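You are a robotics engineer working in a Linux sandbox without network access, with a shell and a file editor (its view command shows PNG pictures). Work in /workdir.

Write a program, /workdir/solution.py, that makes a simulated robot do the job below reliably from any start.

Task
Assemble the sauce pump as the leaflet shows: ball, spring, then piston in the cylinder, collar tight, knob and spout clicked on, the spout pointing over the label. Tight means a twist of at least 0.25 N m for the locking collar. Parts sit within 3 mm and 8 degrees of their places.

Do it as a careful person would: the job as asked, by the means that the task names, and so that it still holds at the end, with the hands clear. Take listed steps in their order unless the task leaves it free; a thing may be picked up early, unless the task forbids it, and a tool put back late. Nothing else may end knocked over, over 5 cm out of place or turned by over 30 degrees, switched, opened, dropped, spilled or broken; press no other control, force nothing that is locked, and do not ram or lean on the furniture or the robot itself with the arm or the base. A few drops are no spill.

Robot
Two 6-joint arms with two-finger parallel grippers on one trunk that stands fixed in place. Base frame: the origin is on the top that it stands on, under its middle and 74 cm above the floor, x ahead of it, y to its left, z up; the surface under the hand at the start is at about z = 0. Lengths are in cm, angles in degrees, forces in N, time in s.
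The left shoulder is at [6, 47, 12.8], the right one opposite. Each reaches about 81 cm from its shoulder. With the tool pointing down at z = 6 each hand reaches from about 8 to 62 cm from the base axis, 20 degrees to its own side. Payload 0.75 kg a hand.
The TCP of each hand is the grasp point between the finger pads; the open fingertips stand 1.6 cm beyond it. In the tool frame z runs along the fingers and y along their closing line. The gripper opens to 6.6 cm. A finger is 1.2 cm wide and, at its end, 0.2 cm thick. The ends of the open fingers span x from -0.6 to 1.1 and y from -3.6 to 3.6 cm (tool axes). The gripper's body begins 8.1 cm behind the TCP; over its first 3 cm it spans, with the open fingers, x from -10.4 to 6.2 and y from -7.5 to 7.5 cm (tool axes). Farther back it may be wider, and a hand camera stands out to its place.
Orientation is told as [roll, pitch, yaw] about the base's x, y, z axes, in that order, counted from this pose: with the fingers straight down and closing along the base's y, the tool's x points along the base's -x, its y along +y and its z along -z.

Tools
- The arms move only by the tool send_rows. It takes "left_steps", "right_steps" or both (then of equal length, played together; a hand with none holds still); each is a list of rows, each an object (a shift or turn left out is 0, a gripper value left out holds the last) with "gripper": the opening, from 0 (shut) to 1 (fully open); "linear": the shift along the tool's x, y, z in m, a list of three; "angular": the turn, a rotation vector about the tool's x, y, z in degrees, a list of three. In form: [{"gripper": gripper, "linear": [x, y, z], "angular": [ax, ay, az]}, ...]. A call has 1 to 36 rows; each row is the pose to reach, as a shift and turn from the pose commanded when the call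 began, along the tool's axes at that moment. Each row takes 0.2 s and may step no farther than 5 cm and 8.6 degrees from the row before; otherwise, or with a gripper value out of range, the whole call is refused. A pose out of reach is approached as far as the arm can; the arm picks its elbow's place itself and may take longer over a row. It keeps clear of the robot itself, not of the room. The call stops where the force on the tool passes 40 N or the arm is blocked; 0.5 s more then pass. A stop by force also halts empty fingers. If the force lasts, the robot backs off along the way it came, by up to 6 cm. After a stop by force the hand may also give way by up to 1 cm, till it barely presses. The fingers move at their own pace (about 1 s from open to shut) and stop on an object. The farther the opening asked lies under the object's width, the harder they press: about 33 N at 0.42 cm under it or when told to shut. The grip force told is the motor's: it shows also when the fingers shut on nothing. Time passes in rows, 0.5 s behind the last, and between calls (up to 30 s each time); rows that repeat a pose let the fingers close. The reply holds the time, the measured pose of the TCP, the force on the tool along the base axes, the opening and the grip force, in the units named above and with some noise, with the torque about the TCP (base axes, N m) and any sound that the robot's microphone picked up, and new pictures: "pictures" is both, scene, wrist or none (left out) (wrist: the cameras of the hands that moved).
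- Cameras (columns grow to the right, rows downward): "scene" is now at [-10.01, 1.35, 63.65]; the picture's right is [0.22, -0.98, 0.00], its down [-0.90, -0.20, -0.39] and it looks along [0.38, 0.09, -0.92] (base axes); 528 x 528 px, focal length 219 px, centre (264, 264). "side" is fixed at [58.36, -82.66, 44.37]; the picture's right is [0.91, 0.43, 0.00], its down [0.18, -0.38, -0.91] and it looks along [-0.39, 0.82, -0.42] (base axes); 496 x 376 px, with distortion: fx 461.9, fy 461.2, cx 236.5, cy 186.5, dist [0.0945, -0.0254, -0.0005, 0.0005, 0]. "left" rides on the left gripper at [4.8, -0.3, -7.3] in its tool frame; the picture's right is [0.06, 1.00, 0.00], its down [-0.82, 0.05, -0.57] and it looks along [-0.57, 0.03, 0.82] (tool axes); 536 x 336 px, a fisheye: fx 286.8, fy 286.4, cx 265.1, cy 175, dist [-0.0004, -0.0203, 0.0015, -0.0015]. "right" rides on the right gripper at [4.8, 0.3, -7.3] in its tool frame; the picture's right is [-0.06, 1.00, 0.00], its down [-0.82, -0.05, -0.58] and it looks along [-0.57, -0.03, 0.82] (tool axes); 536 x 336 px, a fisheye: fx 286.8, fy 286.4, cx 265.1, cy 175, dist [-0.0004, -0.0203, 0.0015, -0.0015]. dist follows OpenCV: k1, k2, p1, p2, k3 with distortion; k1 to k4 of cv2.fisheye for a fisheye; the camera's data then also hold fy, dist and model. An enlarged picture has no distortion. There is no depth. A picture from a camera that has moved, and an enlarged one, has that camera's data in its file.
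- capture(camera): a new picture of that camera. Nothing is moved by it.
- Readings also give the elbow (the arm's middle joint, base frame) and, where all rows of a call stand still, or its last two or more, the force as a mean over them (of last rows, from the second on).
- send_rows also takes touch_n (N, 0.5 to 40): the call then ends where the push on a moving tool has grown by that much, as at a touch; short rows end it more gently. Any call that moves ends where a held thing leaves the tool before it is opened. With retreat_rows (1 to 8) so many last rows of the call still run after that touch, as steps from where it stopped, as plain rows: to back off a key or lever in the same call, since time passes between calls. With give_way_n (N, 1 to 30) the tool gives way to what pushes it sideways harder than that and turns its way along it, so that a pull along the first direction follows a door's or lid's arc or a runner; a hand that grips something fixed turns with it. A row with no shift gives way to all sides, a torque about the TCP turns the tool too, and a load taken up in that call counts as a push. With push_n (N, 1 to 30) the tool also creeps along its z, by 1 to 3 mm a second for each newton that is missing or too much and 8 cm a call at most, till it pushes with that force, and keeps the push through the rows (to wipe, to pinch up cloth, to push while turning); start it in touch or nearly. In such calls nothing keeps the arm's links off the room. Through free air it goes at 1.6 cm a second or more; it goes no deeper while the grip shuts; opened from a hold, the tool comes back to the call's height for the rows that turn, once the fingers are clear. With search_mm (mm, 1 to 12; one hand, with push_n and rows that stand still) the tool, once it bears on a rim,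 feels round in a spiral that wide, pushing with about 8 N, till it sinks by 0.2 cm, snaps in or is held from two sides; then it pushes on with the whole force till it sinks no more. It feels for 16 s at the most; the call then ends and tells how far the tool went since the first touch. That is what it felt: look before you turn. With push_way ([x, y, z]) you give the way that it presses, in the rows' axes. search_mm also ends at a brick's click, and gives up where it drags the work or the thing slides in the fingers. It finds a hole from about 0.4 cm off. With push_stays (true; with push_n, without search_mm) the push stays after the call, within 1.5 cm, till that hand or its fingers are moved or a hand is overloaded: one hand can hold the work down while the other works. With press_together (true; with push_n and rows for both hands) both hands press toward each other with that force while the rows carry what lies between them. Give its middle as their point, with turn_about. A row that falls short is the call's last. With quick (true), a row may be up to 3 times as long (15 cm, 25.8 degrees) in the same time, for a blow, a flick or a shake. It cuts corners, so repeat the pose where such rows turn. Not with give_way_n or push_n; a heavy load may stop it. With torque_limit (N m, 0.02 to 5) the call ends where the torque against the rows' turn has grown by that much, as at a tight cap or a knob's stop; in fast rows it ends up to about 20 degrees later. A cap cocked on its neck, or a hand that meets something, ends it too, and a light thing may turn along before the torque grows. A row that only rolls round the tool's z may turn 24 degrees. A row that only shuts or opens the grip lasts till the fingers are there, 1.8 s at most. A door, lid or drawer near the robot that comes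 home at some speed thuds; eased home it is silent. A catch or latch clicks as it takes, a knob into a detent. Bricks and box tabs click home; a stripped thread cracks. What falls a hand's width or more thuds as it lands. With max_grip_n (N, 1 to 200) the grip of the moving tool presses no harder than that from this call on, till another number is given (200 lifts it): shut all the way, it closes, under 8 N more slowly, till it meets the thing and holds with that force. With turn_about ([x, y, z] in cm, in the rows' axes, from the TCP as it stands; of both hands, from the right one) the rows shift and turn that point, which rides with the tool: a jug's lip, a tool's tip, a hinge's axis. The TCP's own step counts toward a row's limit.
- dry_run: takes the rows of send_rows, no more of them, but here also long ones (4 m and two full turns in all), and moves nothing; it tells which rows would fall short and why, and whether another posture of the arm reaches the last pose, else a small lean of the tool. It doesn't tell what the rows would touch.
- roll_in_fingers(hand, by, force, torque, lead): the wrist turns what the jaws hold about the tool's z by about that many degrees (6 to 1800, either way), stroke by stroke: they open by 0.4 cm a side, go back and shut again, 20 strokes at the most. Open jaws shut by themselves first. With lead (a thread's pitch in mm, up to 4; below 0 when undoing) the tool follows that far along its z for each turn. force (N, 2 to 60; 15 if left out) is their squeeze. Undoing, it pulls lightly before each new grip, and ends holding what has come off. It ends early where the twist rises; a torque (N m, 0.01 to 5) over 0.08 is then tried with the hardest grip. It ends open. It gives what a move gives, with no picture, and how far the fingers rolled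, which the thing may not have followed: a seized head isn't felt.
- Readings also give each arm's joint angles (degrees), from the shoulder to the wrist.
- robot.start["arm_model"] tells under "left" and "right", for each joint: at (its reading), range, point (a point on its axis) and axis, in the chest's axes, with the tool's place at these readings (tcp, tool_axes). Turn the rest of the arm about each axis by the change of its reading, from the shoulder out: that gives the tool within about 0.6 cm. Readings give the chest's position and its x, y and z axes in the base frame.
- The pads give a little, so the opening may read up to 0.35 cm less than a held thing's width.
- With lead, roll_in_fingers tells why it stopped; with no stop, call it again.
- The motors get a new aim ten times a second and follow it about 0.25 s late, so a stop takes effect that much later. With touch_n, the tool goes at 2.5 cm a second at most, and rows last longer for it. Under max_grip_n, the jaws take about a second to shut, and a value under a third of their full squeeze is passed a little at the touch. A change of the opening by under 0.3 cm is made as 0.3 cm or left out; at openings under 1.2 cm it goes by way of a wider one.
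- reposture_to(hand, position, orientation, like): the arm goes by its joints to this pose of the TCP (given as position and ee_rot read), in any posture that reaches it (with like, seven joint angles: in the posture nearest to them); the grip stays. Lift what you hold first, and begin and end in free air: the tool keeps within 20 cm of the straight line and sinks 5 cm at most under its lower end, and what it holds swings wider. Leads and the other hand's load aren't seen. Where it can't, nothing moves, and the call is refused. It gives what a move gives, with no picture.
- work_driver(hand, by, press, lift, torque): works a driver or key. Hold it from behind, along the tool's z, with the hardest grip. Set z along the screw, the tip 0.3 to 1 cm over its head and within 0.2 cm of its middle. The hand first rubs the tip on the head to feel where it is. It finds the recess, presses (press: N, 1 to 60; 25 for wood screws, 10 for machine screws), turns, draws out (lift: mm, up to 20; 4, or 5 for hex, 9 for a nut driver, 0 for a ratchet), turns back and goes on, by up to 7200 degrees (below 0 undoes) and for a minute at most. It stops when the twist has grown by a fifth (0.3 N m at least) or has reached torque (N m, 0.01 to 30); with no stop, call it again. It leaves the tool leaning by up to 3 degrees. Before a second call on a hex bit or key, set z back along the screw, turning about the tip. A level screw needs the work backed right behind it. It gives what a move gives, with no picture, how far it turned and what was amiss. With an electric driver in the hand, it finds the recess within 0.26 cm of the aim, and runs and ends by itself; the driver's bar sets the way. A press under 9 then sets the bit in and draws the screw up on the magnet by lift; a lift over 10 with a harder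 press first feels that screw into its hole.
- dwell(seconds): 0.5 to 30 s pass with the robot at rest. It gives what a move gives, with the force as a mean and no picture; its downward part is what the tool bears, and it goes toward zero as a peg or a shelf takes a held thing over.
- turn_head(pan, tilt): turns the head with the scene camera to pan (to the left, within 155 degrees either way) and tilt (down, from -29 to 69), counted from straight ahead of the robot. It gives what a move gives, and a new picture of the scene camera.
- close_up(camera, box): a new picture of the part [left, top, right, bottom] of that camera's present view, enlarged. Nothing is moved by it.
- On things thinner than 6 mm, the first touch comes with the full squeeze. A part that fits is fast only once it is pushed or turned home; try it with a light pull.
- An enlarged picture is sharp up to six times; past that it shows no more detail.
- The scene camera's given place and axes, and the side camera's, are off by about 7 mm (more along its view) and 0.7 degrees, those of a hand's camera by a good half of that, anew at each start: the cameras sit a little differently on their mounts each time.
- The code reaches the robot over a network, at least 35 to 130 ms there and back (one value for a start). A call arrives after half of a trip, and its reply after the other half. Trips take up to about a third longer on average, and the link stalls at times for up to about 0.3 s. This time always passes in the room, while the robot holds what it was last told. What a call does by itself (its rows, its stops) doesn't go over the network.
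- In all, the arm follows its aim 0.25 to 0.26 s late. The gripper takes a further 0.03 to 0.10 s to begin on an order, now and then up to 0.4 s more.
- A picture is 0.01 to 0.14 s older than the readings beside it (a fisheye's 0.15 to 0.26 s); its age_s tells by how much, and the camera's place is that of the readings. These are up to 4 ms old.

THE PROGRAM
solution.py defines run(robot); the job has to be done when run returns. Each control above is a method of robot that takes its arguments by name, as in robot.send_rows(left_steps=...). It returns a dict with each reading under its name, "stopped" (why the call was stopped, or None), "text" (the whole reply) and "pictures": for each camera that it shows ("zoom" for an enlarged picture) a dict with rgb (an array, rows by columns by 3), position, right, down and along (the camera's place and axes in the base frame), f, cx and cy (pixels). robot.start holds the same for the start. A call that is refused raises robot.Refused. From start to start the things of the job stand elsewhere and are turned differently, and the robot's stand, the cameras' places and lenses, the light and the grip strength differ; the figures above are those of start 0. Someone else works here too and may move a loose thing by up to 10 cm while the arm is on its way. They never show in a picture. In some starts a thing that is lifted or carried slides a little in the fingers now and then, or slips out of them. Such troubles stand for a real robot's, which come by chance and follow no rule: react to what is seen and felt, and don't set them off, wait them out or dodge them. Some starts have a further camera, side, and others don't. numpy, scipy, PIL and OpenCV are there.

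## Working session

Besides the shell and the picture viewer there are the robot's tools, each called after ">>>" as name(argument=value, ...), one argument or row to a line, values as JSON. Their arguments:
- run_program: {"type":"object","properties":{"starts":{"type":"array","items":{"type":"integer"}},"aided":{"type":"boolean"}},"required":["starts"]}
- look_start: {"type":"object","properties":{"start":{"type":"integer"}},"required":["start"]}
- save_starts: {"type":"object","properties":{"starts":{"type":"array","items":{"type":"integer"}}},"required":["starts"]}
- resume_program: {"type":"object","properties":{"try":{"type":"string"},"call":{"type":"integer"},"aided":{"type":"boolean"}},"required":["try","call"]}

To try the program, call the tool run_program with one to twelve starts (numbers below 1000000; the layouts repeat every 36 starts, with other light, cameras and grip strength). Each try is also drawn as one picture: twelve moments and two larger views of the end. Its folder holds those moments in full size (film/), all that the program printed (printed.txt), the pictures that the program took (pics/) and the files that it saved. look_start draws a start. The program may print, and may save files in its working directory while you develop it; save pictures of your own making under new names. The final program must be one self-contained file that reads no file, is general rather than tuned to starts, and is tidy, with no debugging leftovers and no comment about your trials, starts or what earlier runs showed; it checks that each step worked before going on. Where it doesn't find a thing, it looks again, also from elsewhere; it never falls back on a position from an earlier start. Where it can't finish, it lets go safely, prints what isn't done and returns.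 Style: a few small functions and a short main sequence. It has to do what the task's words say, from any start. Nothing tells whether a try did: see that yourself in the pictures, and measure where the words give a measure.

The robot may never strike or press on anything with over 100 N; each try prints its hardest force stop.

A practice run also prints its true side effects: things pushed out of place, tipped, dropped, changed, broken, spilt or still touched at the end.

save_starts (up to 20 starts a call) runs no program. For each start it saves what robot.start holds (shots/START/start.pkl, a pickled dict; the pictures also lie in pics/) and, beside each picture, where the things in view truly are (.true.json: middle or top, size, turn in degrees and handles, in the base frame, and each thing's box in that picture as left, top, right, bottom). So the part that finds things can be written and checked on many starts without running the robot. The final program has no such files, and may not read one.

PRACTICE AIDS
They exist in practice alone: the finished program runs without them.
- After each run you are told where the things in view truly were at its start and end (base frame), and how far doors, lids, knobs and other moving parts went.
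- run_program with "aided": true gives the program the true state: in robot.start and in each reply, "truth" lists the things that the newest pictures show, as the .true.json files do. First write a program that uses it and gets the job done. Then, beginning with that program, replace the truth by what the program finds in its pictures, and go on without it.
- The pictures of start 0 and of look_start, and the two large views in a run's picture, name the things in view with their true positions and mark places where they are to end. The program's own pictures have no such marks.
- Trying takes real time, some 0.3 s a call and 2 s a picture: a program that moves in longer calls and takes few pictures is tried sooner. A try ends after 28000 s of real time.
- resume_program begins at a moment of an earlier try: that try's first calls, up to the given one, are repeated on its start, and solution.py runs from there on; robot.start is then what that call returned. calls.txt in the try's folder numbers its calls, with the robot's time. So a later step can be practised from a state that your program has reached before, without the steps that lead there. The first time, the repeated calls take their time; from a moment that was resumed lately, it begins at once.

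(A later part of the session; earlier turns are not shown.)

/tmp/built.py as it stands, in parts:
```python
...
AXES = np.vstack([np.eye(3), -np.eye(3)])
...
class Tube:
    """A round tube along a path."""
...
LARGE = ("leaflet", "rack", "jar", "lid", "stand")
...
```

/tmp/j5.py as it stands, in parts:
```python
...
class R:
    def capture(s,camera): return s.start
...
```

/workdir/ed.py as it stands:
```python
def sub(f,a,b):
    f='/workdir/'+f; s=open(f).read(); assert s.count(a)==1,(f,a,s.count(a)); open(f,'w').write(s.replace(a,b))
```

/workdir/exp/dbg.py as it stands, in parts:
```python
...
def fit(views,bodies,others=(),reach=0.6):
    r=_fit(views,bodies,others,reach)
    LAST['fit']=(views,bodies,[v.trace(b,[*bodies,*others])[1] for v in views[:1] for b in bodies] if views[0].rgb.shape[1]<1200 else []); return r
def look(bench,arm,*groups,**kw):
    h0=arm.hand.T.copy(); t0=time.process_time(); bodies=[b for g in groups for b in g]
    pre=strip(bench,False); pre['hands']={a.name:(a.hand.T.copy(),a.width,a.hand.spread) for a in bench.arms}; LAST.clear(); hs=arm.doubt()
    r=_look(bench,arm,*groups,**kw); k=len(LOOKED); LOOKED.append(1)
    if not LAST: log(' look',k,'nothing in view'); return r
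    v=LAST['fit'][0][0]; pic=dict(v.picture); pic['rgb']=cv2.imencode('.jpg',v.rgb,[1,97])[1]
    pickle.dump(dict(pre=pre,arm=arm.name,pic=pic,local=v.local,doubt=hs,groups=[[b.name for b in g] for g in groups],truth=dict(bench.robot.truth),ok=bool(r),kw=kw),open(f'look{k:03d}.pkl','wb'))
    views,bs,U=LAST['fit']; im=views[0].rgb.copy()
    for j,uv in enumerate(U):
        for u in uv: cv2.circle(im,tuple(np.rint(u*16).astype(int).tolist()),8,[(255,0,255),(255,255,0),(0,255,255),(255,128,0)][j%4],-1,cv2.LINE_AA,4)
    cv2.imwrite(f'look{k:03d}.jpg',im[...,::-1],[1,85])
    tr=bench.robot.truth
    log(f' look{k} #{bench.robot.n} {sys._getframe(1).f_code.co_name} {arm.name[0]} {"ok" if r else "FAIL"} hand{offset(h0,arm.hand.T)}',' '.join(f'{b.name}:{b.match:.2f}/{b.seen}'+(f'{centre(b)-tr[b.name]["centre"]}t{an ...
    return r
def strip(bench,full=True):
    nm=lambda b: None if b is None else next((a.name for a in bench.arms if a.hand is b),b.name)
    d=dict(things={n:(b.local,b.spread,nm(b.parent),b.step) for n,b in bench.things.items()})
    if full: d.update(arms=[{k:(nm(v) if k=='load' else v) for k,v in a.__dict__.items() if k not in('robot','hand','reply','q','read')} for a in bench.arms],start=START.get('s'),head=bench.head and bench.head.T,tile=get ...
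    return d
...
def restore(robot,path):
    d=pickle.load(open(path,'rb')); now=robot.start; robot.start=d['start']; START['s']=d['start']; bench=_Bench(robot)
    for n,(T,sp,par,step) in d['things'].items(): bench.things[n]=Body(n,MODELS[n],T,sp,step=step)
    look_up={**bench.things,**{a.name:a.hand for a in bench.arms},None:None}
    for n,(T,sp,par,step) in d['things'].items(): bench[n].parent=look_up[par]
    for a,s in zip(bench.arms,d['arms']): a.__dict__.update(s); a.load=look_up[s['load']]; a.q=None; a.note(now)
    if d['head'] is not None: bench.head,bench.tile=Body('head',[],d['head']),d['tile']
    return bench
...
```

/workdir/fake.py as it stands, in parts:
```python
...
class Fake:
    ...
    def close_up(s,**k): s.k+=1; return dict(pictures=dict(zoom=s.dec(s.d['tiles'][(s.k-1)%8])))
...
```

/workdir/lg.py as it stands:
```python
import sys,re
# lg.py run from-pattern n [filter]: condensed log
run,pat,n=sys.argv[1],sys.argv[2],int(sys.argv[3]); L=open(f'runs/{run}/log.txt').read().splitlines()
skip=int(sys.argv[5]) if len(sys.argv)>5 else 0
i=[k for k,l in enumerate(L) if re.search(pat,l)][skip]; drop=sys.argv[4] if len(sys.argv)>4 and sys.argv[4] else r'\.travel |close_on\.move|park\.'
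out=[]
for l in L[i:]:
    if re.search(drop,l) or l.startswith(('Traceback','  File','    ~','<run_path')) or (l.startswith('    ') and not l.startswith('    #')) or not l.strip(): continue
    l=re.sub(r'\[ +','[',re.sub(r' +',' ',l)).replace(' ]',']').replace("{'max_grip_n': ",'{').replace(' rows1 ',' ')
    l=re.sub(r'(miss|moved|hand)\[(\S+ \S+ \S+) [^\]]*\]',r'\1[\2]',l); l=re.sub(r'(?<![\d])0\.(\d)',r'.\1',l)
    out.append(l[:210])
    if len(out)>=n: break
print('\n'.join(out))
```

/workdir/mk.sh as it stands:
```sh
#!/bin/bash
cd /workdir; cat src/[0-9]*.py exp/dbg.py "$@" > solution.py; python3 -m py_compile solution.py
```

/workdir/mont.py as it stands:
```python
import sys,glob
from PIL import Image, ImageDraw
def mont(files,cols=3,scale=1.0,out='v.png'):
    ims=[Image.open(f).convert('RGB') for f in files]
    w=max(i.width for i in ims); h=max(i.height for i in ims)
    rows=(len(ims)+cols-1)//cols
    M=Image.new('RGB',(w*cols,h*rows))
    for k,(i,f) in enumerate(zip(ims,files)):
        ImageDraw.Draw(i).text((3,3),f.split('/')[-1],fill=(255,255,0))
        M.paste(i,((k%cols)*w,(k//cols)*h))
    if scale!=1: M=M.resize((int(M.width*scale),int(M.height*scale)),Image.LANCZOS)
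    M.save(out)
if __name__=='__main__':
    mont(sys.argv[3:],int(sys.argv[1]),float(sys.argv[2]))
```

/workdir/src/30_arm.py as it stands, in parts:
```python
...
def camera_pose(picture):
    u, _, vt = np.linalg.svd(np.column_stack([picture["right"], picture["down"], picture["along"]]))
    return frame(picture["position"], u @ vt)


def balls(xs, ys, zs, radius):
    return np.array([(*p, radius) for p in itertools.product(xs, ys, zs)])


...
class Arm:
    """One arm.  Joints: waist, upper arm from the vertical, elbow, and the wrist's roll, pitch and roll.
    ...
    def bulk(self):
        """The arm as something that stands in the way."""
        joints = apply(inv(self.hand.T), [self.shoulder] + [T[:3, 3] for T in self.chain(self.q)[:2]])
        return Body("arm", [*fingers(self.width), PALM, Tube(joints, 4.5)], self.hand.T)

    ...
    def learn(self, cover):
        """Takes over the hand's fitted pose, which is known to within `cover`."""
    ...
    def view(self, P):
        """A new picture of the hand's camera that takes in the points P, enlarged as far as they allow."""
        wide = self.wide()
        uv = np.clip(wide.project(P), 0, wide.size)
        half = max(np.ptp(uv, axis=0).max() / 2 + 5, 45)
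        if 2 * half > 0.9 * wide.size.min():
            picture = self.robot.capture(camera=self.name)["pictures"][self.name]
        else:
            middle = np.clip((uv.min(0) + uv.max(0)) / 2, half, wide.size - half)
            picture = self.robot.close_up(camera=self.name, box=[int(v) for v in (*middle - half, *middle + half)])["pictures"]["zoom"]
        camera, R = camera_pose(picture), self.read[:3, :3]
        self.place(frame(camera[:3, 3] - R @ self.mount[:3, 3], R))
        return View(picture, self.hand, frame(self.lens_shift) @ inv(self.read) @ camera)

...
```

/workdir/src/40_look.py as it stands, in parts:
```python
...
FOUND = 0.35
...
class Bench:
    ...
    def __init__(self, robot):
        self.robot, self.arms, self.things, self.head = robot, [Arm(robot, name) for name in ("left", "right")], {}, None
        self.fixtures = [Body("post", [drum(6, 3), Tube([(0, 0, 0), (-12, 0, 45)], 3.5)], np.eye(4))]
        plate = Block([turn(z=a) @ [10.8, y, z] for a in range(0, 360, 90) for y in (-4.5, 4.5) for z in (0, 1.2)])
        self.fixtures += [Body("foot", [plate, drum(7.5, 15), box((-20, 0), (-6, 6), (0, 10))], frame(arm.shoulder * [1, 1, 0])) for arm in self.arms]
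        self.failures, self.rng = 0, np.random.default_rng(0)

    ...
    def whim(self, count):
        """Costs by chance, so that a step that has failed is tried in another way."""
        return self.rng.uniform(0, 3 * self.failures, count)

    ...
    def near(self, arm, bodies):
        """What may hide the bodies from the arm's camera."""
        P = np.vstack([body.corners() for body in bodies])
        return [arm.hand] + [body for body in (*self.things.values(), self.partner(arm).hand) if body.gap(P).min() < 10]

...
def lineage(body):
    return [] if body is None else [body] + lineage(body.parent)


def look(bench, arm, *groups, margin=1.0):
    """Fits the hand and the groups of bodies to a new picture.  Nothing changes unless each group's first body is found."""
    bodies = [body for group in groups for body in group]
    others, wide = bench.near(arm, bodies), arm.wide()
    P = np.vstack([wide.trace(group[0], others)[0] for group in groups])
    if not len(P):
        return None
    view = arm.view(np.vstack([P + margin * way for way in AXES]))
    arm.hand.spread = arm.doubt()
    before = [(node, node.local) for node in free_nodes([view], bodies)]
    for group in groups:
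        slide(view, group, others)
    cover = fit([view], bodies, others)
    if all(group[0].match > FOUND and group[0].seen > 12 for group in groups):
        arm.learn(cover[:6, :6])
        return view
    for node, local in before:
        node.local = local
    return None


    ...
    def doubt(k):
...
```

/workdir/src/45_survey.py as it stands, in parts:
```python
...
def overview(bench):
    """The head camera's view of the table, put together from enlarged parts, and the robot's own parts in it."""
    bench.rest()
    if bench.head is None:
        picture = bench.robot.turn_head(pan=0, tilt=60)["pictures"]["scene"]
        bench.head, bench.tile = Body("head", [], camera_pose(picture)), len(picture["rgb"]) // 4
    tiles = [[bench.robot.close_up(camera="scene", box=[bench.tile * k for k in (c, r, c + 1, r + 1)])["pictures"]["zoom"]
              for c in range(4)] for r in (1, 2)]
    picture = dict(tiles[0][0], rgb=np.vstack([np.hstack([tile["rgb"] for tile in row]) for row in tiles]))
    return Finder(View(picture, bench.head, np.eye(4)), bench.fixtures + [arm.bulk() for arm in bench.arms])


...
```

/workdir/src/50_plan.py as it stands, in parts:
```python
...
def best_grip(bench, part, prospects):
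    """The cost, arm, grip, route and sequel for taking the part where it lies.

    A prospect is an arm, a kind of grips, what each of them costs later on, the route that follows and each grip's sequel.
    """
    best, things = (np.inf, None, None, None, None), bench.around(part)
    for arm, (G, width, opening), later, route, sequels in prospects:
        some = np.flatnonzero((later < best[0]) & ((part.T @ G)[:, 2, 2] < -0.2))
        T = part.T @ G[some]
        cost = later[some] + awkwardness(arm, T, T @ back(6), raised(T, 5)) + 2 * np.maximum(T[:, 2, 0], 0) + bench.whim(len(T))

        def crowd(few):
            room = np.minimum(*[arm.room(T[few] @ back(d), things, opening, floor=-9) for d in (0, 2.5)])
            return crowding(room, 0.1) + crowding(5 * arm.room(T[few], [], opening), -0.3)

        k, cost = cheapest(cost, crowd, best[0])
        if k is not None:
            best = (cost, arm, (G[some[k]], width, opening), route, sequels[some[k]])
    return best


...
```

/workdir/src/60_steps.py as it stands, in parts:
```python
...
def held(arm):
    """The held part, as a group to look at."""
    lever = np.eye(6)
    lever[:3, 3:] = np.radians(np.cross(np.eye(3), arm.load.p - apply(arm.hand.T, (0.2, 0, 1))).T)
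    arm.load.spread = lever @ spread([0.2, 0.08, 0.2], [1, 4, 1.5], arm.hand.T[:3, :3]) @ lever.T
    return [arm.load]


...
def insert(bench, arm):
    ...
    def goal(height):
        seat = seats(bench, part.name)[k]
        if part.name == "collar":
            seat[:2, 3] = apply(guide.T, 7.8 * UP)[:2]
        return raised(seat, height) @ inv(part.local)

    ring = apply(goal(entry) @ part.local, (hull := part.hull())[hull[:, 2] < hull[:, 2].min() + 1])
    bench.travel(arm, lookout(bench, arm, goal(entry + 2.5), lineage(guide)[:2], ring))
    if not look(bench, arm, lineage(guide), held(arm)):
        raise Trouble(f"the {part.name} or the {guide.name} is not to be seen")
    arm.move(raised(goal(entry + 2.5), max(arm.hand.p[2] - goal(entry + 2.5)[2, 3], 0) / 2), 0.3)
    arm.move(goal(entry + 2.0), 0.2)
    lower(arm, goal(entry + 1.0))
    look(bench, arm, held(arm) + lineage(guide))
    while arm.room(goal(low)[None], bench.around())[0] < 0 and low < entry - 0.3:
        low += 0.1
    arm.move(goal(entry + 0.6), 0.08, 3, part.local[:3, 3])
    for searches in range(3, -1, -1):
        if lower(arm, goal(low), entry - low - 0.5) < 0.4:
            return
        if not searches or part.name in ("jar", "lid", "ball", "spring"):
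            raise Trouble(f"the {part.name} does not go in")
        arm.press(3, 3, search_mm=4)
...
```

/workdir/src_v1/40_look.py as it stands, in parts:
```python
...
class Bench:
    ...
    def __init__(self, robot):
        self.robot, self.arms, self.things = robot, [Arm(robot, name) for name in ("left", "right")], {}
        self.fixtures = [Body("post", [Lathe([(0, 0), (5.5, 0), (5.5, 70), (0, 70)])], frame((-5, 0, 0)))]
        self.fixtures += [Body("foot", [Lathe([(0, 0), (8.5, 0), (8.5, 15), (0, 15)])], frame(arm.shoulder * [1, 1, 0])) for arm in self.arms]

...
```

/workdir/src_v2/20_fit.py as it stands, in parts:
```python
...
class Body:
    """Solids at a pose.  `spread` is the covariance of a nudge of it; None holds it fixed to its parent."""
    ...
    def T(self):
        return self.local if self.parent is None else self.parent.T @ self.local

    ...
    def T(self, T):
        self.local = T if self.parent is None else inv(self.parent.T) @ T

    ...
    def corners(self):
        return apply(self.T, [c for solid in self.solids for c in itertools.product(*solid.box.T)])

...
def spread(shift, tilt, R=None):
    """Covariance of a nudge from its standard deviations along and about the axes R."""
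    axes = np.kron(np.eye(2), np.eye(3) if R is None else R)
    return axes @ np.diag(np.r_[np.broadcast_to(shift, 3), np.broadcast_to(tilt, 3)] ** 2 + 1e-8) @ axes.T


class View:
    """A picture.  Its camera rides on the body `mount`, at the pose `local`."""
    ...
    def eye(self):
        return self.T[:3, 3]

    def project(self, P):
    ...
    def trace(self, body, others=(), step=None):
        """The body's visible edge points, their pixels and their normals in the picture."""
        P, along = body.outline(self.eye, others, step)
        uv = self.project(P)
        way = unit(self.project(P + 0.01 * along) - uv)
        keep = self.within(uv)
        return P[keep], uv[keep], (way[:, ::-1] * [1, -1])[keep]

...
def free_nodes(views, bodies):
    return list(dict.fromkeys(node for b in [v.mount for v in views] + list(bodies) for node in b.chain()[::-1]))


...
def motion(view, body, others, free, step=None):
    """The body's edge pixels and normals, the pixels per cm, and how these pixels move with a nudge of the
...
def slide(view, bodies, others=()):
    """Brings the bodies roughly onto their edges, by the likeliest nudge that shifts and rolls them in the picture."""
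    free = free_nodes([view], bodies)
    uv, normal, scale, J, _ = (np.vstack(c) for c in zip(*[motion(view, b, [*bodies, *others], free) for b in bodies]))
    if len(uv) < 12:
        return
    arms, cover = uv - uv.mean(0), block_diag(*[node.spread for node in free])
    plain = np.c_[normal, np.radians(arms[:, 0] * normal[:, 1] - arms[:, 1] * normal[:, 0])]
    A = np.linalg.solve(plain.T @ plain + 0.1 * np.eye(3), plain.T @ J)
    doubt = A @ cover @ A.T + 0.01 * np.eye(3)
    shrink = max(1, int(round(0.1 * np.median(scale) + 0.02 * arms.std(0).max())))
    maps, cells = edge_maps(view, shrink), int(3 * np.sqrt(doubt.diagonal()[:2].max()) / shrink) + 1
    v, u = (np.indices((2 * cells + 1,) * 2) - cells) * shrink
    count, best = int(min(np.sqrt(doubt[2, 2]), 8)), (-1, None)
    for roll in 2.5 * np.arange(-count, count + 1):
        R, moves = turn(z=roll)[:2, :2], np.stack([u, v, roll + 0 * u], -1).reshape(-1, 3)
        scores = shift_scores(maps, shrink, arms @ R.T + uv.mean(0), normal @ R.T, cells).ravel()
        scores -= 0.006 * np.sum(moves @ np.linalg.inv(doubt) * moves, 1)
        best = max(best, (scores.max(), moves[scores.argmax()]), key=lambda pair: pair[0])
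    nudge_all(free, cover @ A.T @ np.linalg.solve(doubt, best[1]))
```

```bash
cd /workdir; cat > /tmp/e.py <<'E'
from ed import sub
sub('src/30_arm.py','''def balls(xs''','''def enlarged(robot, camera, wide, P):
    """A new picture of the camera with the field `wide`, enlarged as far as the points P allow."""
    uv = np.clip(wide.project(P), 0, wide.size)
    half = max(np.ptp(uv, axis=0).max() / 2 + 5, 45)
    if 2 * half > 0.9 * wide.size.min():
        return robot.capture(camera=camera)["pictures"][camera]
    middle = np.clip((uv.min(0) + uv.max(0)) / 2, half, wide.size - half)
    return robot.close_up(camera=camera, box=[int(v) for v in (*middle - half, *middle + half)])["pictures"]["zoom"]


def balls(xs''')
sub('src/30_arm.py','''        """A new picture of the hand's camera that takes in the points P, enlarged as far as they allow."""
        wide = self.wide()
        uv = np.clip(wide.project(P), 0, wide.size)
        half = max(np.ptp(uv, axis=0).max() / 2 + 5, 45)
        if 2 * half > 0.9 * wide.size.min():
            picture = self.robot.capture(camera=self.name)["pictures"][self.name]
        else:
            middle = np.clip((uv.min(0) + uv.max(0)) / 2, half, wide.size - half)
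            picture = self.robot.close_up(camera=self.name, box=[int(v) for v in (*middle - half, *middle + half)])["pictures"]["zoom"]
''','''        """A new picture of the hand's camera that takes in the points P."""
        picture = enlarged(self.robot, self.name, self.wide(), P)
''')
sub('src/30_arm.py','''Tube(joints, 4.5)], self.hand.T)''','''Tube(joints, 4.5)], np.eye(4), parent=self.hand)''')
sub('src/45_survey.py','''        bench.head, bench.tile = Body("head", [], camera_pose(picture)), len(picture["rgb"]) // 4
    tiles = [[bench.robot.close_up(camera="scene", box=[bench.tile * k for k in (c, r, c + 1, r + 1)])["pictures"]["zoom"]
''','''        bench.head = Body("head", [], camera_pose(picture))
        bench.scene = View(picture, bench.head, np.eye(4))
    tiles = [[bench.robot.close_up(camera="scene", box=[int(bench.scene.size[0] // 4 * k) for k in (c, r, c + 1, r + 1)])["pictures"]["zoom"]
''')
sub('src/40_look.py','''        self.robot, self.arms, self.things, self.head = robot, [Arm(robot, name) for name in ("left", "right")], {}, None
''','''        self.robot, self.arms, self.things = robot, [Arm(robot, name) for name in ("left", "right")], {}
        self.head, self.scene = None, None
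''')
sub('src/40_look.py','''def look(bench, arm, *groups, margin=1.0):
    """Fits the hand and the groups of bodies to a new picture.  Nothing changes unless each group's first body is found."""
    bodies = [body for group in groups for body in group]
    others, wide = bench.near(arm, bodies), arm.wide()
    P = np.vstack([wide.trace(group[0], others)[0] for group in groups])
    if not len(P):
        return None
    view = arm.view(np.vstack([P + margin * way for way in AXES]))
    arm.hand.spread = arm.doubt()
    before = [(node, node.local) for node in free_nodes([view], bodies)]
    for group in groups:
        slide(view, group, others)
    cover = fit([view], bodies, others)
    if all(group[0].match > FOUND and group[0].seen > 12 for group in groups):
        arm.learn(cover[:6, :6])
        return view
''','''def look(bench, arm, *groups, margin=1.0, with_head=False):
    """Fits the hand and the groups of bodies to a new picture.  Nothing changes unless each group's first body is found."""
    bodies = [body for group in groups for body in group]
    others, wide = bench.near(arm, bodies), arm.wide()
    P = np.vstack([wide.trace(group[0], others)[0] for group in groups])
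    if not len(P):
        return None
    views = [arm.view(np.vstack([P + margin * way for way in AXES]))]
    if with_head:
        picture = enlarged(bench.robot, "scene", bench.scene, np.vstack([body.corners() for body in bodies]))
        views.append(View(picture, Body("head", [], bench.head.T, spread(0.15, 0.1)), np.eye(4)))
        others.append(arm.bulk())
    arm.hand.spread = arm.doubt()
    before = [(node, node.local) for node in free_nodes(views, bodies)]
    for view, group in itertools.product(views, groups):
        slide(view, group, bodies + others)
    cover = fit(views, bodies, others)
    if all(group[0].match > FOUND and group[0].seen > 12 for group in groups):
        arm.learn(cover[:6, :6])
        return views[0]
''')
sub('src/20_fit.py','''    uv, normal, scale, J, _ = (np.vstack(c) for c in zip(*[motion(view, b, [*bodies, *others], free) for b in bodies]))''','''    uv, normal, scale, J, _ = (np.vstack(c) for c in zip(*[motion(view, b, [*bodies, *others], free) for b in bodies]))''')
sub('src/60_steps.py','''    if not look(bench, arm, lineage(guide), held(arm)):''','''    if not look(bench, arm, lineage(guide), held(arm), with_head=part.name in LARGE):''')
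sub('src/60_steps.py','''    look(bench, arm, held(arm) + lineage(guide))
''','''    look(bench, arm, held(arm) + lineage(guide), with_head=part.name in LARGE)
''')
sub('src/50_plan.py','''+ 2 * np.maximum(T[:, 2, 0], 0) + bench.whim(len(T))
''','''+ 2 * np.maximum(T[:, 2, 0], 0) + bench.whim(len(T))
        cost += 2 * np.maximum(np.linalg.norm((T[:, :3, 3] - part.middle)[:, :2], axis=1) - 5, 0) * (part.name == "jar")
''')
sub('exp/dbg.py',"head=bench.head and bench.head.T,tile=getattr(bench,'tile',None))","head=bench.head and bench.head.T,scene=bench.scene and bench.scene.picture)")
sub('exp/dbg.py',"bench.head,bench.tile=Body('head',[],d['head']),d['tile']","bench.head=Body('head',[],d['head']); bench.scene=View(d.get('scene') or robot.capture(camera='scene')['pictures']['scene'],bench.head,np.eye(4))")
sub('exp/dbg.py',"""    cv2.imwrite(f'look{k:03d}.jpg',im[...,::-1],[1,85])
""","""    cv2.imwrite(f'look{k:03d}.jpg',im[...,::-1],[1,85])
    if len(views)>1:
        v=views[1]; im=v.rgb.copy(); pic=dict(v.picture); pic['rgb']=cv2.imencode('.jpg',v.rgb,[1,97])[1]; pickle.dump(dict(pic=pic,head=bench.head.T,q=arm.q),open(f'head{k:03d}.pkl','wb'))
        for j,b in enumerate(bs):
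            for u in v.trace(b,[*bs,*bench.near(arm,bs),arm.bulk()])[1]: cv2.circle(im,tuple(np.rint(u*16).astype(int).tolist()),8,[(255,0,255),(255,255,0),(0,255,255),(255,128,0)][j%4],-1,cv2.LINE_AA,4)
        cv2.imwrite(f'head{k:03d}.jpg',im[...,::-1],[1,85])
""")
E
python3 /tmp/e.py; cat > /tmp/stop.py <<'E'
for n in ('cylinder','ball','spring','piston','collar','knob','spout'): SKIP.append('put_in_'+n)
SKIP.append('tighten')
_p2=persist
def persist(bench,step,*args):
    if '_'.join([step.__name__,*args]) in SKIP: return True
    return _p2(bench,step,*args)
E
./mk.sh /tmp/stop.py
```

```text
(no output)
```

>>> run_program(
  starts=[0,2,7,9,10,11,12],
  aided=true,
)

```text
start 0: the program ran to its end; ended at 432 s after 258 calls; force stops 1, the hardest at 40 N; side effects: none; picture: runs/035_start0/film.png
truly, at the start (base frame, cm): sauce pump stand middle [37.2, -12.0, 4.3], turned -108.0 degrees; sauce jar middle [13.8, 3.4, 4.3], turned -94.0 degrees; pump lid middle [25.9, 42.4, 1.6], turned 153.0 degrees; pump cylinder middle [17.7, -24.4, 5.4], turned 126.0 degrees; valve ball middle [28.5, -28.0, 2.8], turned -90.0 degrees; pump spring middle [24.4, -12.4, 2.4], turned 117.0 degrees; pump piston middle [6.7, -25.3, 3.9], turned -130.0 degrees; locking collar middle [47.6, 21.6, 1.4], turned -48.0 degrees; plunger knob middle [35.1, 3.9, 1.4], turned -126.0 degrees; pump spout middle [39.0, -28.3, 0.9], turned 104.0 degrees; leaflet middle [59.9, -23.9, 13.3], turned -92.0 degrees
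truly, at the end (base frame, cm): sauce pump stand middle [36.7, -14.5, 5.3], turned -121.0 degrees; sauce jar middle [37.0, -14.1, 6.7], turned 59.0 degrees; pump lid middle [25.9, 42.4, 1.6], turned 153.0 degrees; pump cylinder middle [17.7, -24.4, 5.4], turned 126.0 degrees; valve ball middle [28.5, -28.0, 2.8], turned -90.0 degrees; pump spring middle [24.4, -12.4, 2.4], turned 117.0 degrees; pump piston middle [6.7, -25.3, 3.9], turned -130.0 degrees; locking collar middle [47.6, 21.6, 1.4], turned -48.0 degrees; plunger knob middle [35.1, 3.9, 1.4], turned -126.0 degrees; pump spout middle [39.0, -28.3, 0.9], turned 104.0 degrees; tined rotor middle [31.0, 85.5, 6.1], turned -90.0 degrees
Trouble: the jar does not sit right.
Trouble: the right arm was stopped: stopped in row 4 (right hand): the force on the tool passed its limit at 40 N (the readings are from after the stop); the commanded pose is now the measured one.
Trouble: no hand gets at the jar.
Trouble: no hand gets at the jar.
Trouble: the jar is not where it was.
Trouble: the jar is not where it was.
Not done: fitting the jar, fitting the lid, fitting the cylinder, fitting the ball, fitting the spring, fitting the piston, fitting the collar, tightening the collar, fitting the knob, fitting the spout.

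start 2: the program ran to its end; ended at 305 s after 198 calls; force stops 0; side effects: none; picture: runs/035_start2/film.png
truly, at the start (base frame, cm): sauce pump stand middle [18.7, -4.7, 4.3], turned -101.0 degrees; sauce jar middle [44.4, 0.7, 4.3], turned -142.0 degrees; pump lid middle [33.6, 20.2, 1.6], turned -153.0 degrees; pump cylinder middle [20.0, -17.0, 5.4], turned -163.0 degrees; valve ball middle [28.5, -28.0, 2.8], turned -90.0 degrees; pump spring middle [19.8, -41.9, 2.4], turned -157.0 degrees; pump piston middle [39.3, -18.2, 3.9], turned 140.0 degrees; locking collar middle [15.9, 8.3, 1.4], turned 117.0 degrees; plunger knob middle [33.3, 43.6, 1.4], turned 7.0 degrees; pump spout middle [35.2, -37.1, 0.9], turned -15.0 degrees; leaflet middle [53.8, -34.0, 13.3], turned -93.0 degrees
truly, at the end (base frame, cm): sauce pump stand middle [24.9, -4.4, 4.3], turned -101.0 degrees; sauce jar middle [25.0, -4.5, 5.7], turned -102.0 degrees; pump lid middle [25.2, -4.6, 10.9], turned -102.0 degrees; pump cylinder middle [20.0, -17.0, 5.4], turned -163.0 degrees; valve ball middle [28.5, -28.0, 2.8], turned -90.0 degrees; pump spring middle [19.8, -41.9, 2.4], turned -157.0 degrees; pump piston middle [39.3, -18.2, 3.9], turned 140.0 degrees; locking collar middle [15.9, 8.3, 1.4], turned 117.0 degrees; plunger knob middle [33.3, 43.6, 1.4], turned 7.0 degrees; pump spout middle [35.2, -37.1, 0.9], turned -15.0 degrees; tined rotor middle [31.0, 85.5, 6.1], turned -90.0 degrees; leaflet middle [53.8, -34.0, 13.3], turned -93.0 degrees
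Trouble: the jar does not go in.
The pump is assembled.

start 7: the program ran to its end; ended at 523 s after 338 calls; force stops 0; side effects: none; picture: runs/035_start7/film.png
truly, at the start (base frame, cm): sauce pump stand middle [20.3, -3.0, 4.3], turned 60.0 degrees; sauce jar middle [43.8, 1.8, 4.3], turned -148.0 degrees; pump lid middle [26.3, 29.4, 1.6], turned -68.0 degrees; pump cylinder middle [14.6, -20.0, 5.4], turned 53.0 degrees; valve ball middle [28.5, -28.0, 2.8], turned -90.0 degrees; pump spring middle [38.3, -16.6, 2.4], turned -155.0 degrees; pump piston middle [41.8, -21.2, 3.9], turned 18.0 degrees; locking collar middle [24.3, 11.0, 1.4], turned -166.0 degrees; plunger knob middle [34.3, 17.0, 1.4], turned -161.0 degrees; pump spout middle [20.5, -31.6, 0.9], turned -20.0 degrees; leaflet middle [58.8, -31.1, 13.3], turned -89.0 degrees
truly, at the end (base frame, cm): sauce pump stand middle [20.3, -3.0, 4.3], turned 60.0 degrees; sauce jar middle [20.5, -3.0, 5.7], turned -121.0 degrees; pump lid middle [20.6, -3.0, 10.9], turned 59.0 degrees; pump cylinder middle [14.6, -20.0, 5.4], turned 53.0 degrees; valve ball middle [28.5, -28.0, 2.8], turned -90.0 degrees; pump spring middle [38.3, -16.6, 2.4], turned -155.0 degrees; pump piston middle [41.8, -21.2, 3.9], turned 18.0 degrees; locking collar middle [24.3, 11.0, 1.4], turned -166.0 degrees; plunger knob middle [34.3, 17.0, 1.4], turned -161.0 degrees; pump spout middle [20.5, -31.6, 0.9], turned -20.0 degrees; tined rotor middle [31.0, 85.5, 6.1], turned -90.0 degrees; leaflet middle [58.8, -31.1, 13.3], turned -89.0 degrees
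Trouble: the lid does not go in.
Trouble: the lid does not go in.
Trouble: the lid or the jar is not to be seen.
Trouble: the lid does not go in.
Trouble: the lid does not go in.
The pump is assembled.

start 9: the program ran to its end; ended at 300 s after 195 calls; force stops 0; side effects: none; picture: runs/035_start9/film.png
truly, at the start (base frame, cm): sauce pump stand middle [21.9, -1.1, 4.3], turned 162.0 degrees; sauce jar middle [24.3, 15.5, 4.3], turned -95.0 degrees; pump lid middle [22.9, 34.5, 1.6], turned -7.0 degrees; pump cylinder middle [12.3, -14.3, 5.4], turned 12.0 degrees; valve ball middle [23.5, -23.0, 2.8], turned -90.0 degrees; pump spring middle [19.3, -21.8, 2.4], turned 142.0 degrees; pump piston middle [35.2, -12.8, 3.9], turned -126.0 degrees; locking collar middle [5.0, 18.2, 1.4], turned -94.0 degrees; plunger knob middle [42.1, 38.9, 1.4], turned -118.0 degrees; pump spout middle [33.5, -21.6, 0.9], turned 131.0 degrees; leaflet middle [52.7, -22.0, 13.3], turned -82.0 degrees
truly, at the end (base frame, cm): sauce pump stand middle [22.1, -1.1, 4.3], turned 160.0 degrees; sauce jar middle [22.2, -1.0, 5.7], turned 161.0 degrees; pump lid middle [22.3, -1.0, 10.9], turned 161.0 degrees; pump cylinder middle [12.3, -14.3, 5.4], turned 12.0 degrees; valve ball middle [23.5, -23.0, 2.8], turned -90.0 degrees; pump spring middle [19.3, -21.8, 2.4], turned 142.0 degrees; pump piston middle [35.2, -12.8, 3.9], turned -126.0 degrees; locking collar middle [5.0, 18.2, 1.4], turned -94.0 degrees; plunger knob middle [42.1, 38.9, 1.4], turned -118.0 degrees; pump spout middle [33.5, -21.6, 0.9], turned 131.0 degrees
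Trouble: the lid does not go in.
The pump is assembled.

start 10: the program ran to its end; ended at 459 s after 301 calls; force stops 0; side effects: none; picture: runs/035_start10/film.png
truly, at the start (base frame, cm): sauce pump stand middle [17.2, -20.2, 4.3], turned -132.0 degrees; sauce jar middle [12.3, 15.8, 4.3], turned -21.0 degrees; pump lid middle [28.5, 36.2, 1.6], turned -81.0 degrees; pump cylinder middle [37.6, -34.7, 5.4], turned 41.0 degrees; valve ball middle [28.5, -18.0, 2.8], turned -90.0 degrees; pump spring middle [21.9, -7.4, 2.4], turned -56.0 degrees; pump piston middle [34.7, -12.5, 3.9], turned -106.0 degrees; locking collar middle [28.3, 24.7, 1.4], turned -63.0 degrees; plunger knob middle [52.6, 31.3, 1.4], turned 77.0 degrees; pump spout middle [35.5, -7.1, 0.9], turned -100.0 degrees; leaflet middle [58.3, -18.5, 13.3], turned -94.0 degrees
truly, at the end (base frame, cm): sauce pump stand middle [17.3, -25.5, 4.3], turned -135.0 degrees; sauce jar middle [33.5, -54.8, 4.3], turned 2.0 degrees; pump lid middle [28.5, 36.2, 1.6], turned -81.0 degrees; pump cylinder middle [37.6, -34.7, 5.4], turned 41.0 degrees; valve ball middle [28.5, -18.0, 2.8], turned -90.0 degrees; pump spring middle [21.9, -7.4, 2.4], turned -56.0 degrees; pump piston middle [34.7, -12.5, 3.9], turned -106.0 degrees; locking collar middle [28.3, 24.7, 1.4], turned -63.0 degrees; plunger knob middle [52.6, 31.3, 1.4], turned 77.0 degrees; pump spout middle [35.5, -7.1, 0.9], turned -100.0 degrees; tined rotor middle [31.0, 95.5, 6.1], turned -90.0 degrees
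Trouble: the jar does not go in.
Trouble: the jar does not go in.
Trouble: the jar does not go in.
Trouble: the jar does not go in.
Trouble: the jar does not go in.
Trouble: the right arm was stopped: stopped in row 9 (right hand): the held thing left the tool; the commanded pose is now the measured one.
Not done: fitting the jar, fitting the lid, fitting the cylinder, fitting the ball, fitting the spring, fitting the piston, fitting the collar, tightening the collar, fitting the knob, fitting the spout.

start 11: the program ran to its end; ended at 472 s after 318 calls; force stops 0; side effects: none; picture: runs/035_start11/film.png
truly, at the start (base frame, cm): sauce pump stand middle [29.5, -6.6, 4.3], turned -88.0 degrees; sauce jar middle [22.5, 10.2, 4.3], turned 50.0 degrees; pump lid middle [10.7, 29.7, 1.6], turned 134.0 degrees; pump cylinder middle [41.7, -16.1, 5.4], turned 21.0 degrees; valve ball middle [28.5, -28.0, 2.8], turned -90.0 degrees; pump spring middle [18.6, -35.5, 2.4], turned -9.0 degrees; pump piston middle [11.5, -12.3, 3.9], turned -60.0 degrees; locking collar middle [35.3, 41.8, 1.4], turned 71.0 degrees; plunger knob middle [43.3, 18.6, 1.4], turned 146.0 degrees; pump spout middle [35.5, -29.7, 0.9], turned -113.0 degrees; leaflet middle [57.7, -27.3, 13.3], turned -92.0 degrees
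truly, at the end (base frame, cm): sauce pump stand middle [29.9, -6.4, 4.3], turned -92.0 degrees; sauce jar middle [28.1, 12.6, 4.3], turned 45.0 degrees; pump lid middle [10.7, 29.7, 1.6], turned 134.0 degrees; pump cylinder middle [41.7, -16.1, 5.4], turned 21.0 degrees; pump spring middle [18.6, -35.5, 2.4], turned -9.0 degrees; pump piston middle [11.5, -12.3, 3.9], turned -60.0 degrees; locking collar middle [35.3, 41.8, 1.4], turned 71.0 degrees; plunger knob middle [43.3, 18.6, 1.4], turned 146.0 degrees; pump spout middle [35.5, -29.7, 0.9], turned -113.0 degrees; tined rotor middle [31.0, 85.5, 6.1], turned -90.0 degrees
Trouble: the jar does not go in.
Trouble: the jar does not go in.
Trouble: the jar does not go in.
Trouble: the jar does not go in.
Trouble: the jar does not go in.
Trouble: the jar does not go in.
Not done: fitting the jar, fitting the lid, fitting the cylinder, fitting the ball, fitting the spring, fitting the piston, fitting the collar, tightening the collar, fitting the knob, fitting the spout.

start 12: the program ran to its end; ended at 269 s after 161 calls; force stops 0; side effects: none; picture: runs/035_start12/film.png
truly, at the start (base frame, cm): sauce pump stand middle [19.3, -4.4, 4.3], turned 126.0 degrees; sauce jar middle [37.0, -11.9, 4.3], turned -162.0 degrees; pump lid middle [23.5, 14.9, 1.6], turned 98.0 degrees; pump cylinder middle [18.8, -41.4, 5.4], turned -7.0 degrees; valve ball middle [28.5, -28.0, 2.8], turned -90.0 degrees; pump spring middle [38.3, -37.3, 2.4], turned -109.0 degrees; pump piston middle [11.3, -25.4, 3.9], turned -60.0 degrees; locking collar middle [12.9, 29.2, 1.4], turned -103.0 degrees; plunger knob middle [49.1, 26.9, 1.4], turned -178.0 degrees; pump spout middle [35.6, -50.9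, 0.9], turned -142.0 degrees; leaflet middle [56.1, -24.3, 13.3], turned -89.0 degrees
truly, at the end (base frame, cm): sauce pump stand middle [19.3, -4.4, 4.3], turned 126.0 degrees; sauce jar middle [19.4, -4.6, 5.7], turned 125.0 degrees; pump lid middle [19.5, -4.7, 10.9], turned 125.0 degrees; pump cylinder middle [18.8, -41.4, 5.4], turned -7.0 degrees; valve ball middle [28.5, -28.0, 2.8], turned -90.0 degrees; pump spring middle [38.3, -37.3, 2.4], turned -109.0 degrees; pump piston middle [11.3, -25.4, 3.9], turned -60.0 degrees; locking collar middle [12.9, 29.2, 1.4], turned -103.0 degrees; plunger knob middle [49.1, 26.9, 1.4], turned -178.0 degrees; pump spout middle [35.6, -50.9, 0.9], turned -142.0 degrees; tined rotor middle [31.0, 85.5, 6.1], turned -90.0 degrees
The pump is assembled.
```

```bash
cd /workdir; F='\.travel |close_on\.move|park\.|let_go|lift|grip|survey'; python3 lg.py 035_start10 'pick jar' 36 "$F"; echo; python3 lg.py 035_start11 'pick jar' 22 "$F"; ls runs/035_start10/head*jpg runs/035_start11/head*jpg | head -20 | tr '\n' ' '
```

```text
 pick jar right seat cost 11.2 w.3 lean 40 [73. 55. 49. 40. 76. 82.]
 look10 #84 close_on r ok hand[-.09 .04 -.13] jar:.61/165[-.73 .51 -.02]t0/0
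 look11 #87 close_on r ok hand[-.08 -.03 -.02] jar:.65/126[-.65 .34 -.02]t0/0
 look12 #99 insert r ok hand[.18 -.1 -.2] stand:.92/191[-.75 .15 -.06]t0/0 jar:.79/345[-.68 .2 -.13]t1/1
 #100 r insert.move rows10 miss[-.02 .12 -.07] p[21.91 -29.47 19.63] F[8.1, 9.9, .7] w.14
 #101 r insert.move miss[.08 -.06 .07] p[22. -29.64 19.27] F[1.4, 1.4, 4.2] w.14
 #102 r insert.lower miss[-.02 .09 -.05] p[21.9 -29.5 18.87] F[2.4, .8, 4.4] w.14
 #103 r insert.lower miss[-0. .04 -.02] p[21.92 -29.55 18.5] F[1.1, 1.6, 4.0] w.14
 #104 r insert.lower miss[.05 -.05 .03] p[21.98 -29.63 18.23] F[2.2, 1.2, 4.5] w.14
 look13 #106 insert r ok hand[.28 -.15 -.16] jar:.78/328[-.59 .04 -.45]t0/0 stand:.71/125[-.79 .23 -.06]t0/0
 #107 r insert.move miss[-.09 -.02 -.03] p[21.9 -29.44 18.] F[-7.2, -9.2, -5.3] w.14
 #108 r insert.move miss[-.02 .09 -.07] p[21.98 -29.33 17.96] F[2.0, 2.3, -4.2] w.14
 #109 r insert.move miss[-.02 -.02 .03] p[21.98 -29.44 18.06] F[-1.9, -.2, -8.5] w.14
 #110 r insert.lower miss[.16 .06 .05] p[22.15 -29.37 17.76] F[.9, 1.9, 4.6] w.14
 #111 r insert.lower miss[.02 -.08 -.11] p[22.02 -29.5 17.3] F[.7, 1.6, 3.0] w.14
 #112 r insert.lower miss[-.07 .12 .03] p[21.93 -29.3 16.98] F[1.7, 1.2, 3.8] w.14
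 #113 r insert.lower miss[-.09 .02 -.02] p[21.91 -29.4 16.61] F[1.7, 2.2, 4.9] w.14
 #114 r insert.lower miss[.09 -.12 .1] p[21.99 -29.51 16.37] F[3.6, .5, 6.4] w.14
 #115 r insert.lower miss[.11 -.16 .04] p[22.11 -29.67 16.06] F[4.7, .7, 6.9] w.14
 #116 r insert.lower miss[.08 -.13 -.01] p[22.19 -29.8 15.7] F[7.1, -1.3, 9.4] w.17
 #117 r insert.lower miss[.13 -.08 .03] p[22.32 -29.88 15.39] F[7.8, -2.0, 9.7] w.2
 #118 r insert.lower miss[.1 -.06 .06] p[22.41 -29.94 15.1] F[10.8, -2.6, 11.3] w.22
Trouble: the jar does not go in.
 look14 #141 insert r ok hand[0. -.17 .04] stand:.84/188[-.79 .22 -.06]t0/0 jar:.77/364[-.6 .12 -.4]t1/1
 #142 r insert.move rows10 miss[.09 .27 .02] p[21.9 -29.35 21.51] F[8.2, 10.4, 2.0] w.14
 #143 r insert.move rows2 miss[.04 0. -.02] p[21.85 -29.61 19.51] F[.6, 1.9, 4.6] w.14
 #144 r insert.lower miss[.02 -.14 -.05] p[21.83 -29.75 19.11] F[2.0, 1.7, 4.7] w.14
 #145 r insert.lower miss[-.01 .09 -.08] p[21.8 -29.52 18.68] F[1.6, 1.1, 4.2] w.14
 #146 r insert.lower miss[-.06 -.01 -.08] p[21.75 -29.62 18.4] F[.9, 2.5, 4.0] w.14
 look15 #148 insert r ok hand[.06 -.15 -.04] jar:.74/340[-.61 .12 -.44]t0/0 stand:.64/125[-.76 .26 -.06]t0/0
 #149 r insert.move miss[-.01 -.01 -.12] p[21.85 -29.55 18.06] F[-6.8, -7.0, -2.2] w.14
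 #150 r insert.lower miss[-.04 .07 -0.] p[21.82 -29.47 17.71] F[2.4, .6, 3.9] w.14
 #151 r insert.lower miss[-.01 .11 .01] p[21.85 -29.44 17.37] F[1.1, 2.0, 4.7] w.14
 #152 r insert.lower miss[-.1 -.04 -.04] p[21.76 -29.59 16.98] F[.8, 2.5, 3.8] w.14
 #153 r insert.lower miss[.05 -.06 -.04] p[21.81 -29.65 16.59] F[1.5, 2.4, 4.7] w.14
 #154 r insert.lower miss[.08 -.12 .08] p[21.88 -29.76 16.32] F[3.1, .9, 6.6] w.14

 pick jar left seat cost 3.6 w.3 lean 10 [-58. 16. 102. 0. 54. -23.]
 look8 #56 close_on l ok hand[.04 -.01 .13] jar:.67/183[1.24 -.93 .02]t0/0
 look9 #58 close_on l ok hand[-.07 -.02 -.07] jar:.79/90[1.61 -1. .03]t0/0
 look10 #70 insert l ok hand[-.47 .08 -.32] stand:.49/110[1.2 -.82 -.02]t1/0 jar:.79/221[.98 -.53 .37]t1/2
 #71 l insert.move rows4 miss[.02 -.05 .01] p[31.03 -2.56 19.37] F[-12.6, 23.5, -12.2] w.14
 #72 l insert.move miss[.02 -.09 -.12] p[31.04 -2.6 18.73] F[12.8, -27.8, 8.5] w.14
 #73 l insert.lower miss[.01 .01 .03] p[31.02 -2.49 18.41] F[13.1, -27.0, 6.4] w.14
 #74 l insert.lower miss[.03 .05 .09] p[31.04 -2.46 18.15] F[13.2, -26.9, 7.2] w.14
 #75 l insert.lower miss[.03 .05 -.01] p[31.04 -2.46 17.84] F[-3.7, 10.5, -3.5] w.14
 look11 #77 insert l ok hand[-.1 .03 .03] jar:.71/244[.94 -.63 .48]t0/2 stand:.72/142[1.38 -.66 -.02]t1/0
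 #78 l insert.move miss[-.11 -.03 .09] p[30.87 -2.33 17.5] F[13.6, -26.4, 6.5] w.14
 #79 l insert.move miss[-.2 -.01 -.47] p[30.78 -2.31 16.94] F[4.8, -10.5, 4.7] w.14
 #80 l insert.move miss[.07 .1 .2] p[31.05 -2.2 17.61] F[-11.8, 23.4, -8.6] w.14
 #81 l insert.lower miss[.14 .01 .07] p[31.12 -2.29 17.33] F[4.2, -7.1, 5.8] w.14
 #82 l insert.lower miss[.09 -.08 .25] p[31.07 -2.38 17.23] F[12.5, -23.8, 7.9] w.14
 #83 l insert.lower miss[-.06 0. .13] p[30.92 -2.3 17.01] F[12.0, -24.0, 6.9] w.14
 #84 l insert.lower miss[-.15 .08 .14] p[30.83 -2.22 16.8] F[2.3, -5.6, 13.0] w.14
Trouble: the jar does not go in.
 look12 #110 insert l ok hand[-.16 .05 -.02] stand:.72/102[1.44 -.63 -.02]t1/0 jar:.80/225[.94 -.54 .63]t1/2
 #111 l insert.move rows4 miss[-.02 -.25 .16] p[31.08 -2.52 19.46] F[-1.9, 1.3, -7.4] w.14
 #112 l insert.move miss[.06 -.1 .28] p[31.16 -2.37 19.07] F[12.2, -25.6, 7.1] w.14
 #113 l insert.lower miss[.06 .04 .07] p[31.16 -2.23 18.79] F[3.4, -8.3, -1.7] w.14
runs/035_start10/head012.jpg runs/035_start10/head013.jpg runs/035_start10/head014.jpg runs/035_start10/head015.jpg runs/035_start10/head016.jpg runs/035_start10/head017.jpg runs/035_start10/head018.jpg runs/035_start10/head019.jpg runs/035_start10/head020.jpg runs/035_start10/head021.jpg runs/035_start11/head010.jpg runs/035_start11/head011.jpg runs/035_start11/head012.jpg runs/035_start11/head013.jpg runs/035_start11/head014.jpg runs/035_start11/head015.jpg runs/035_start11/head016.jpg runs/035_start11/head017.jpg runs/035_start11/head018.jpg runs/035_start11/head019.jpg 
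```

```bash
cd /workdir; python3 mont.py 3 1.0 runs/035_start10/head012.jpg runs/035_start10/head013.jpg runs/035_start10/look013.jpg runs/035_start11/head010.jpg runs/035_start11/head011.jpg runs/035_start11/look011.jpg
```

```text
(no output)
```

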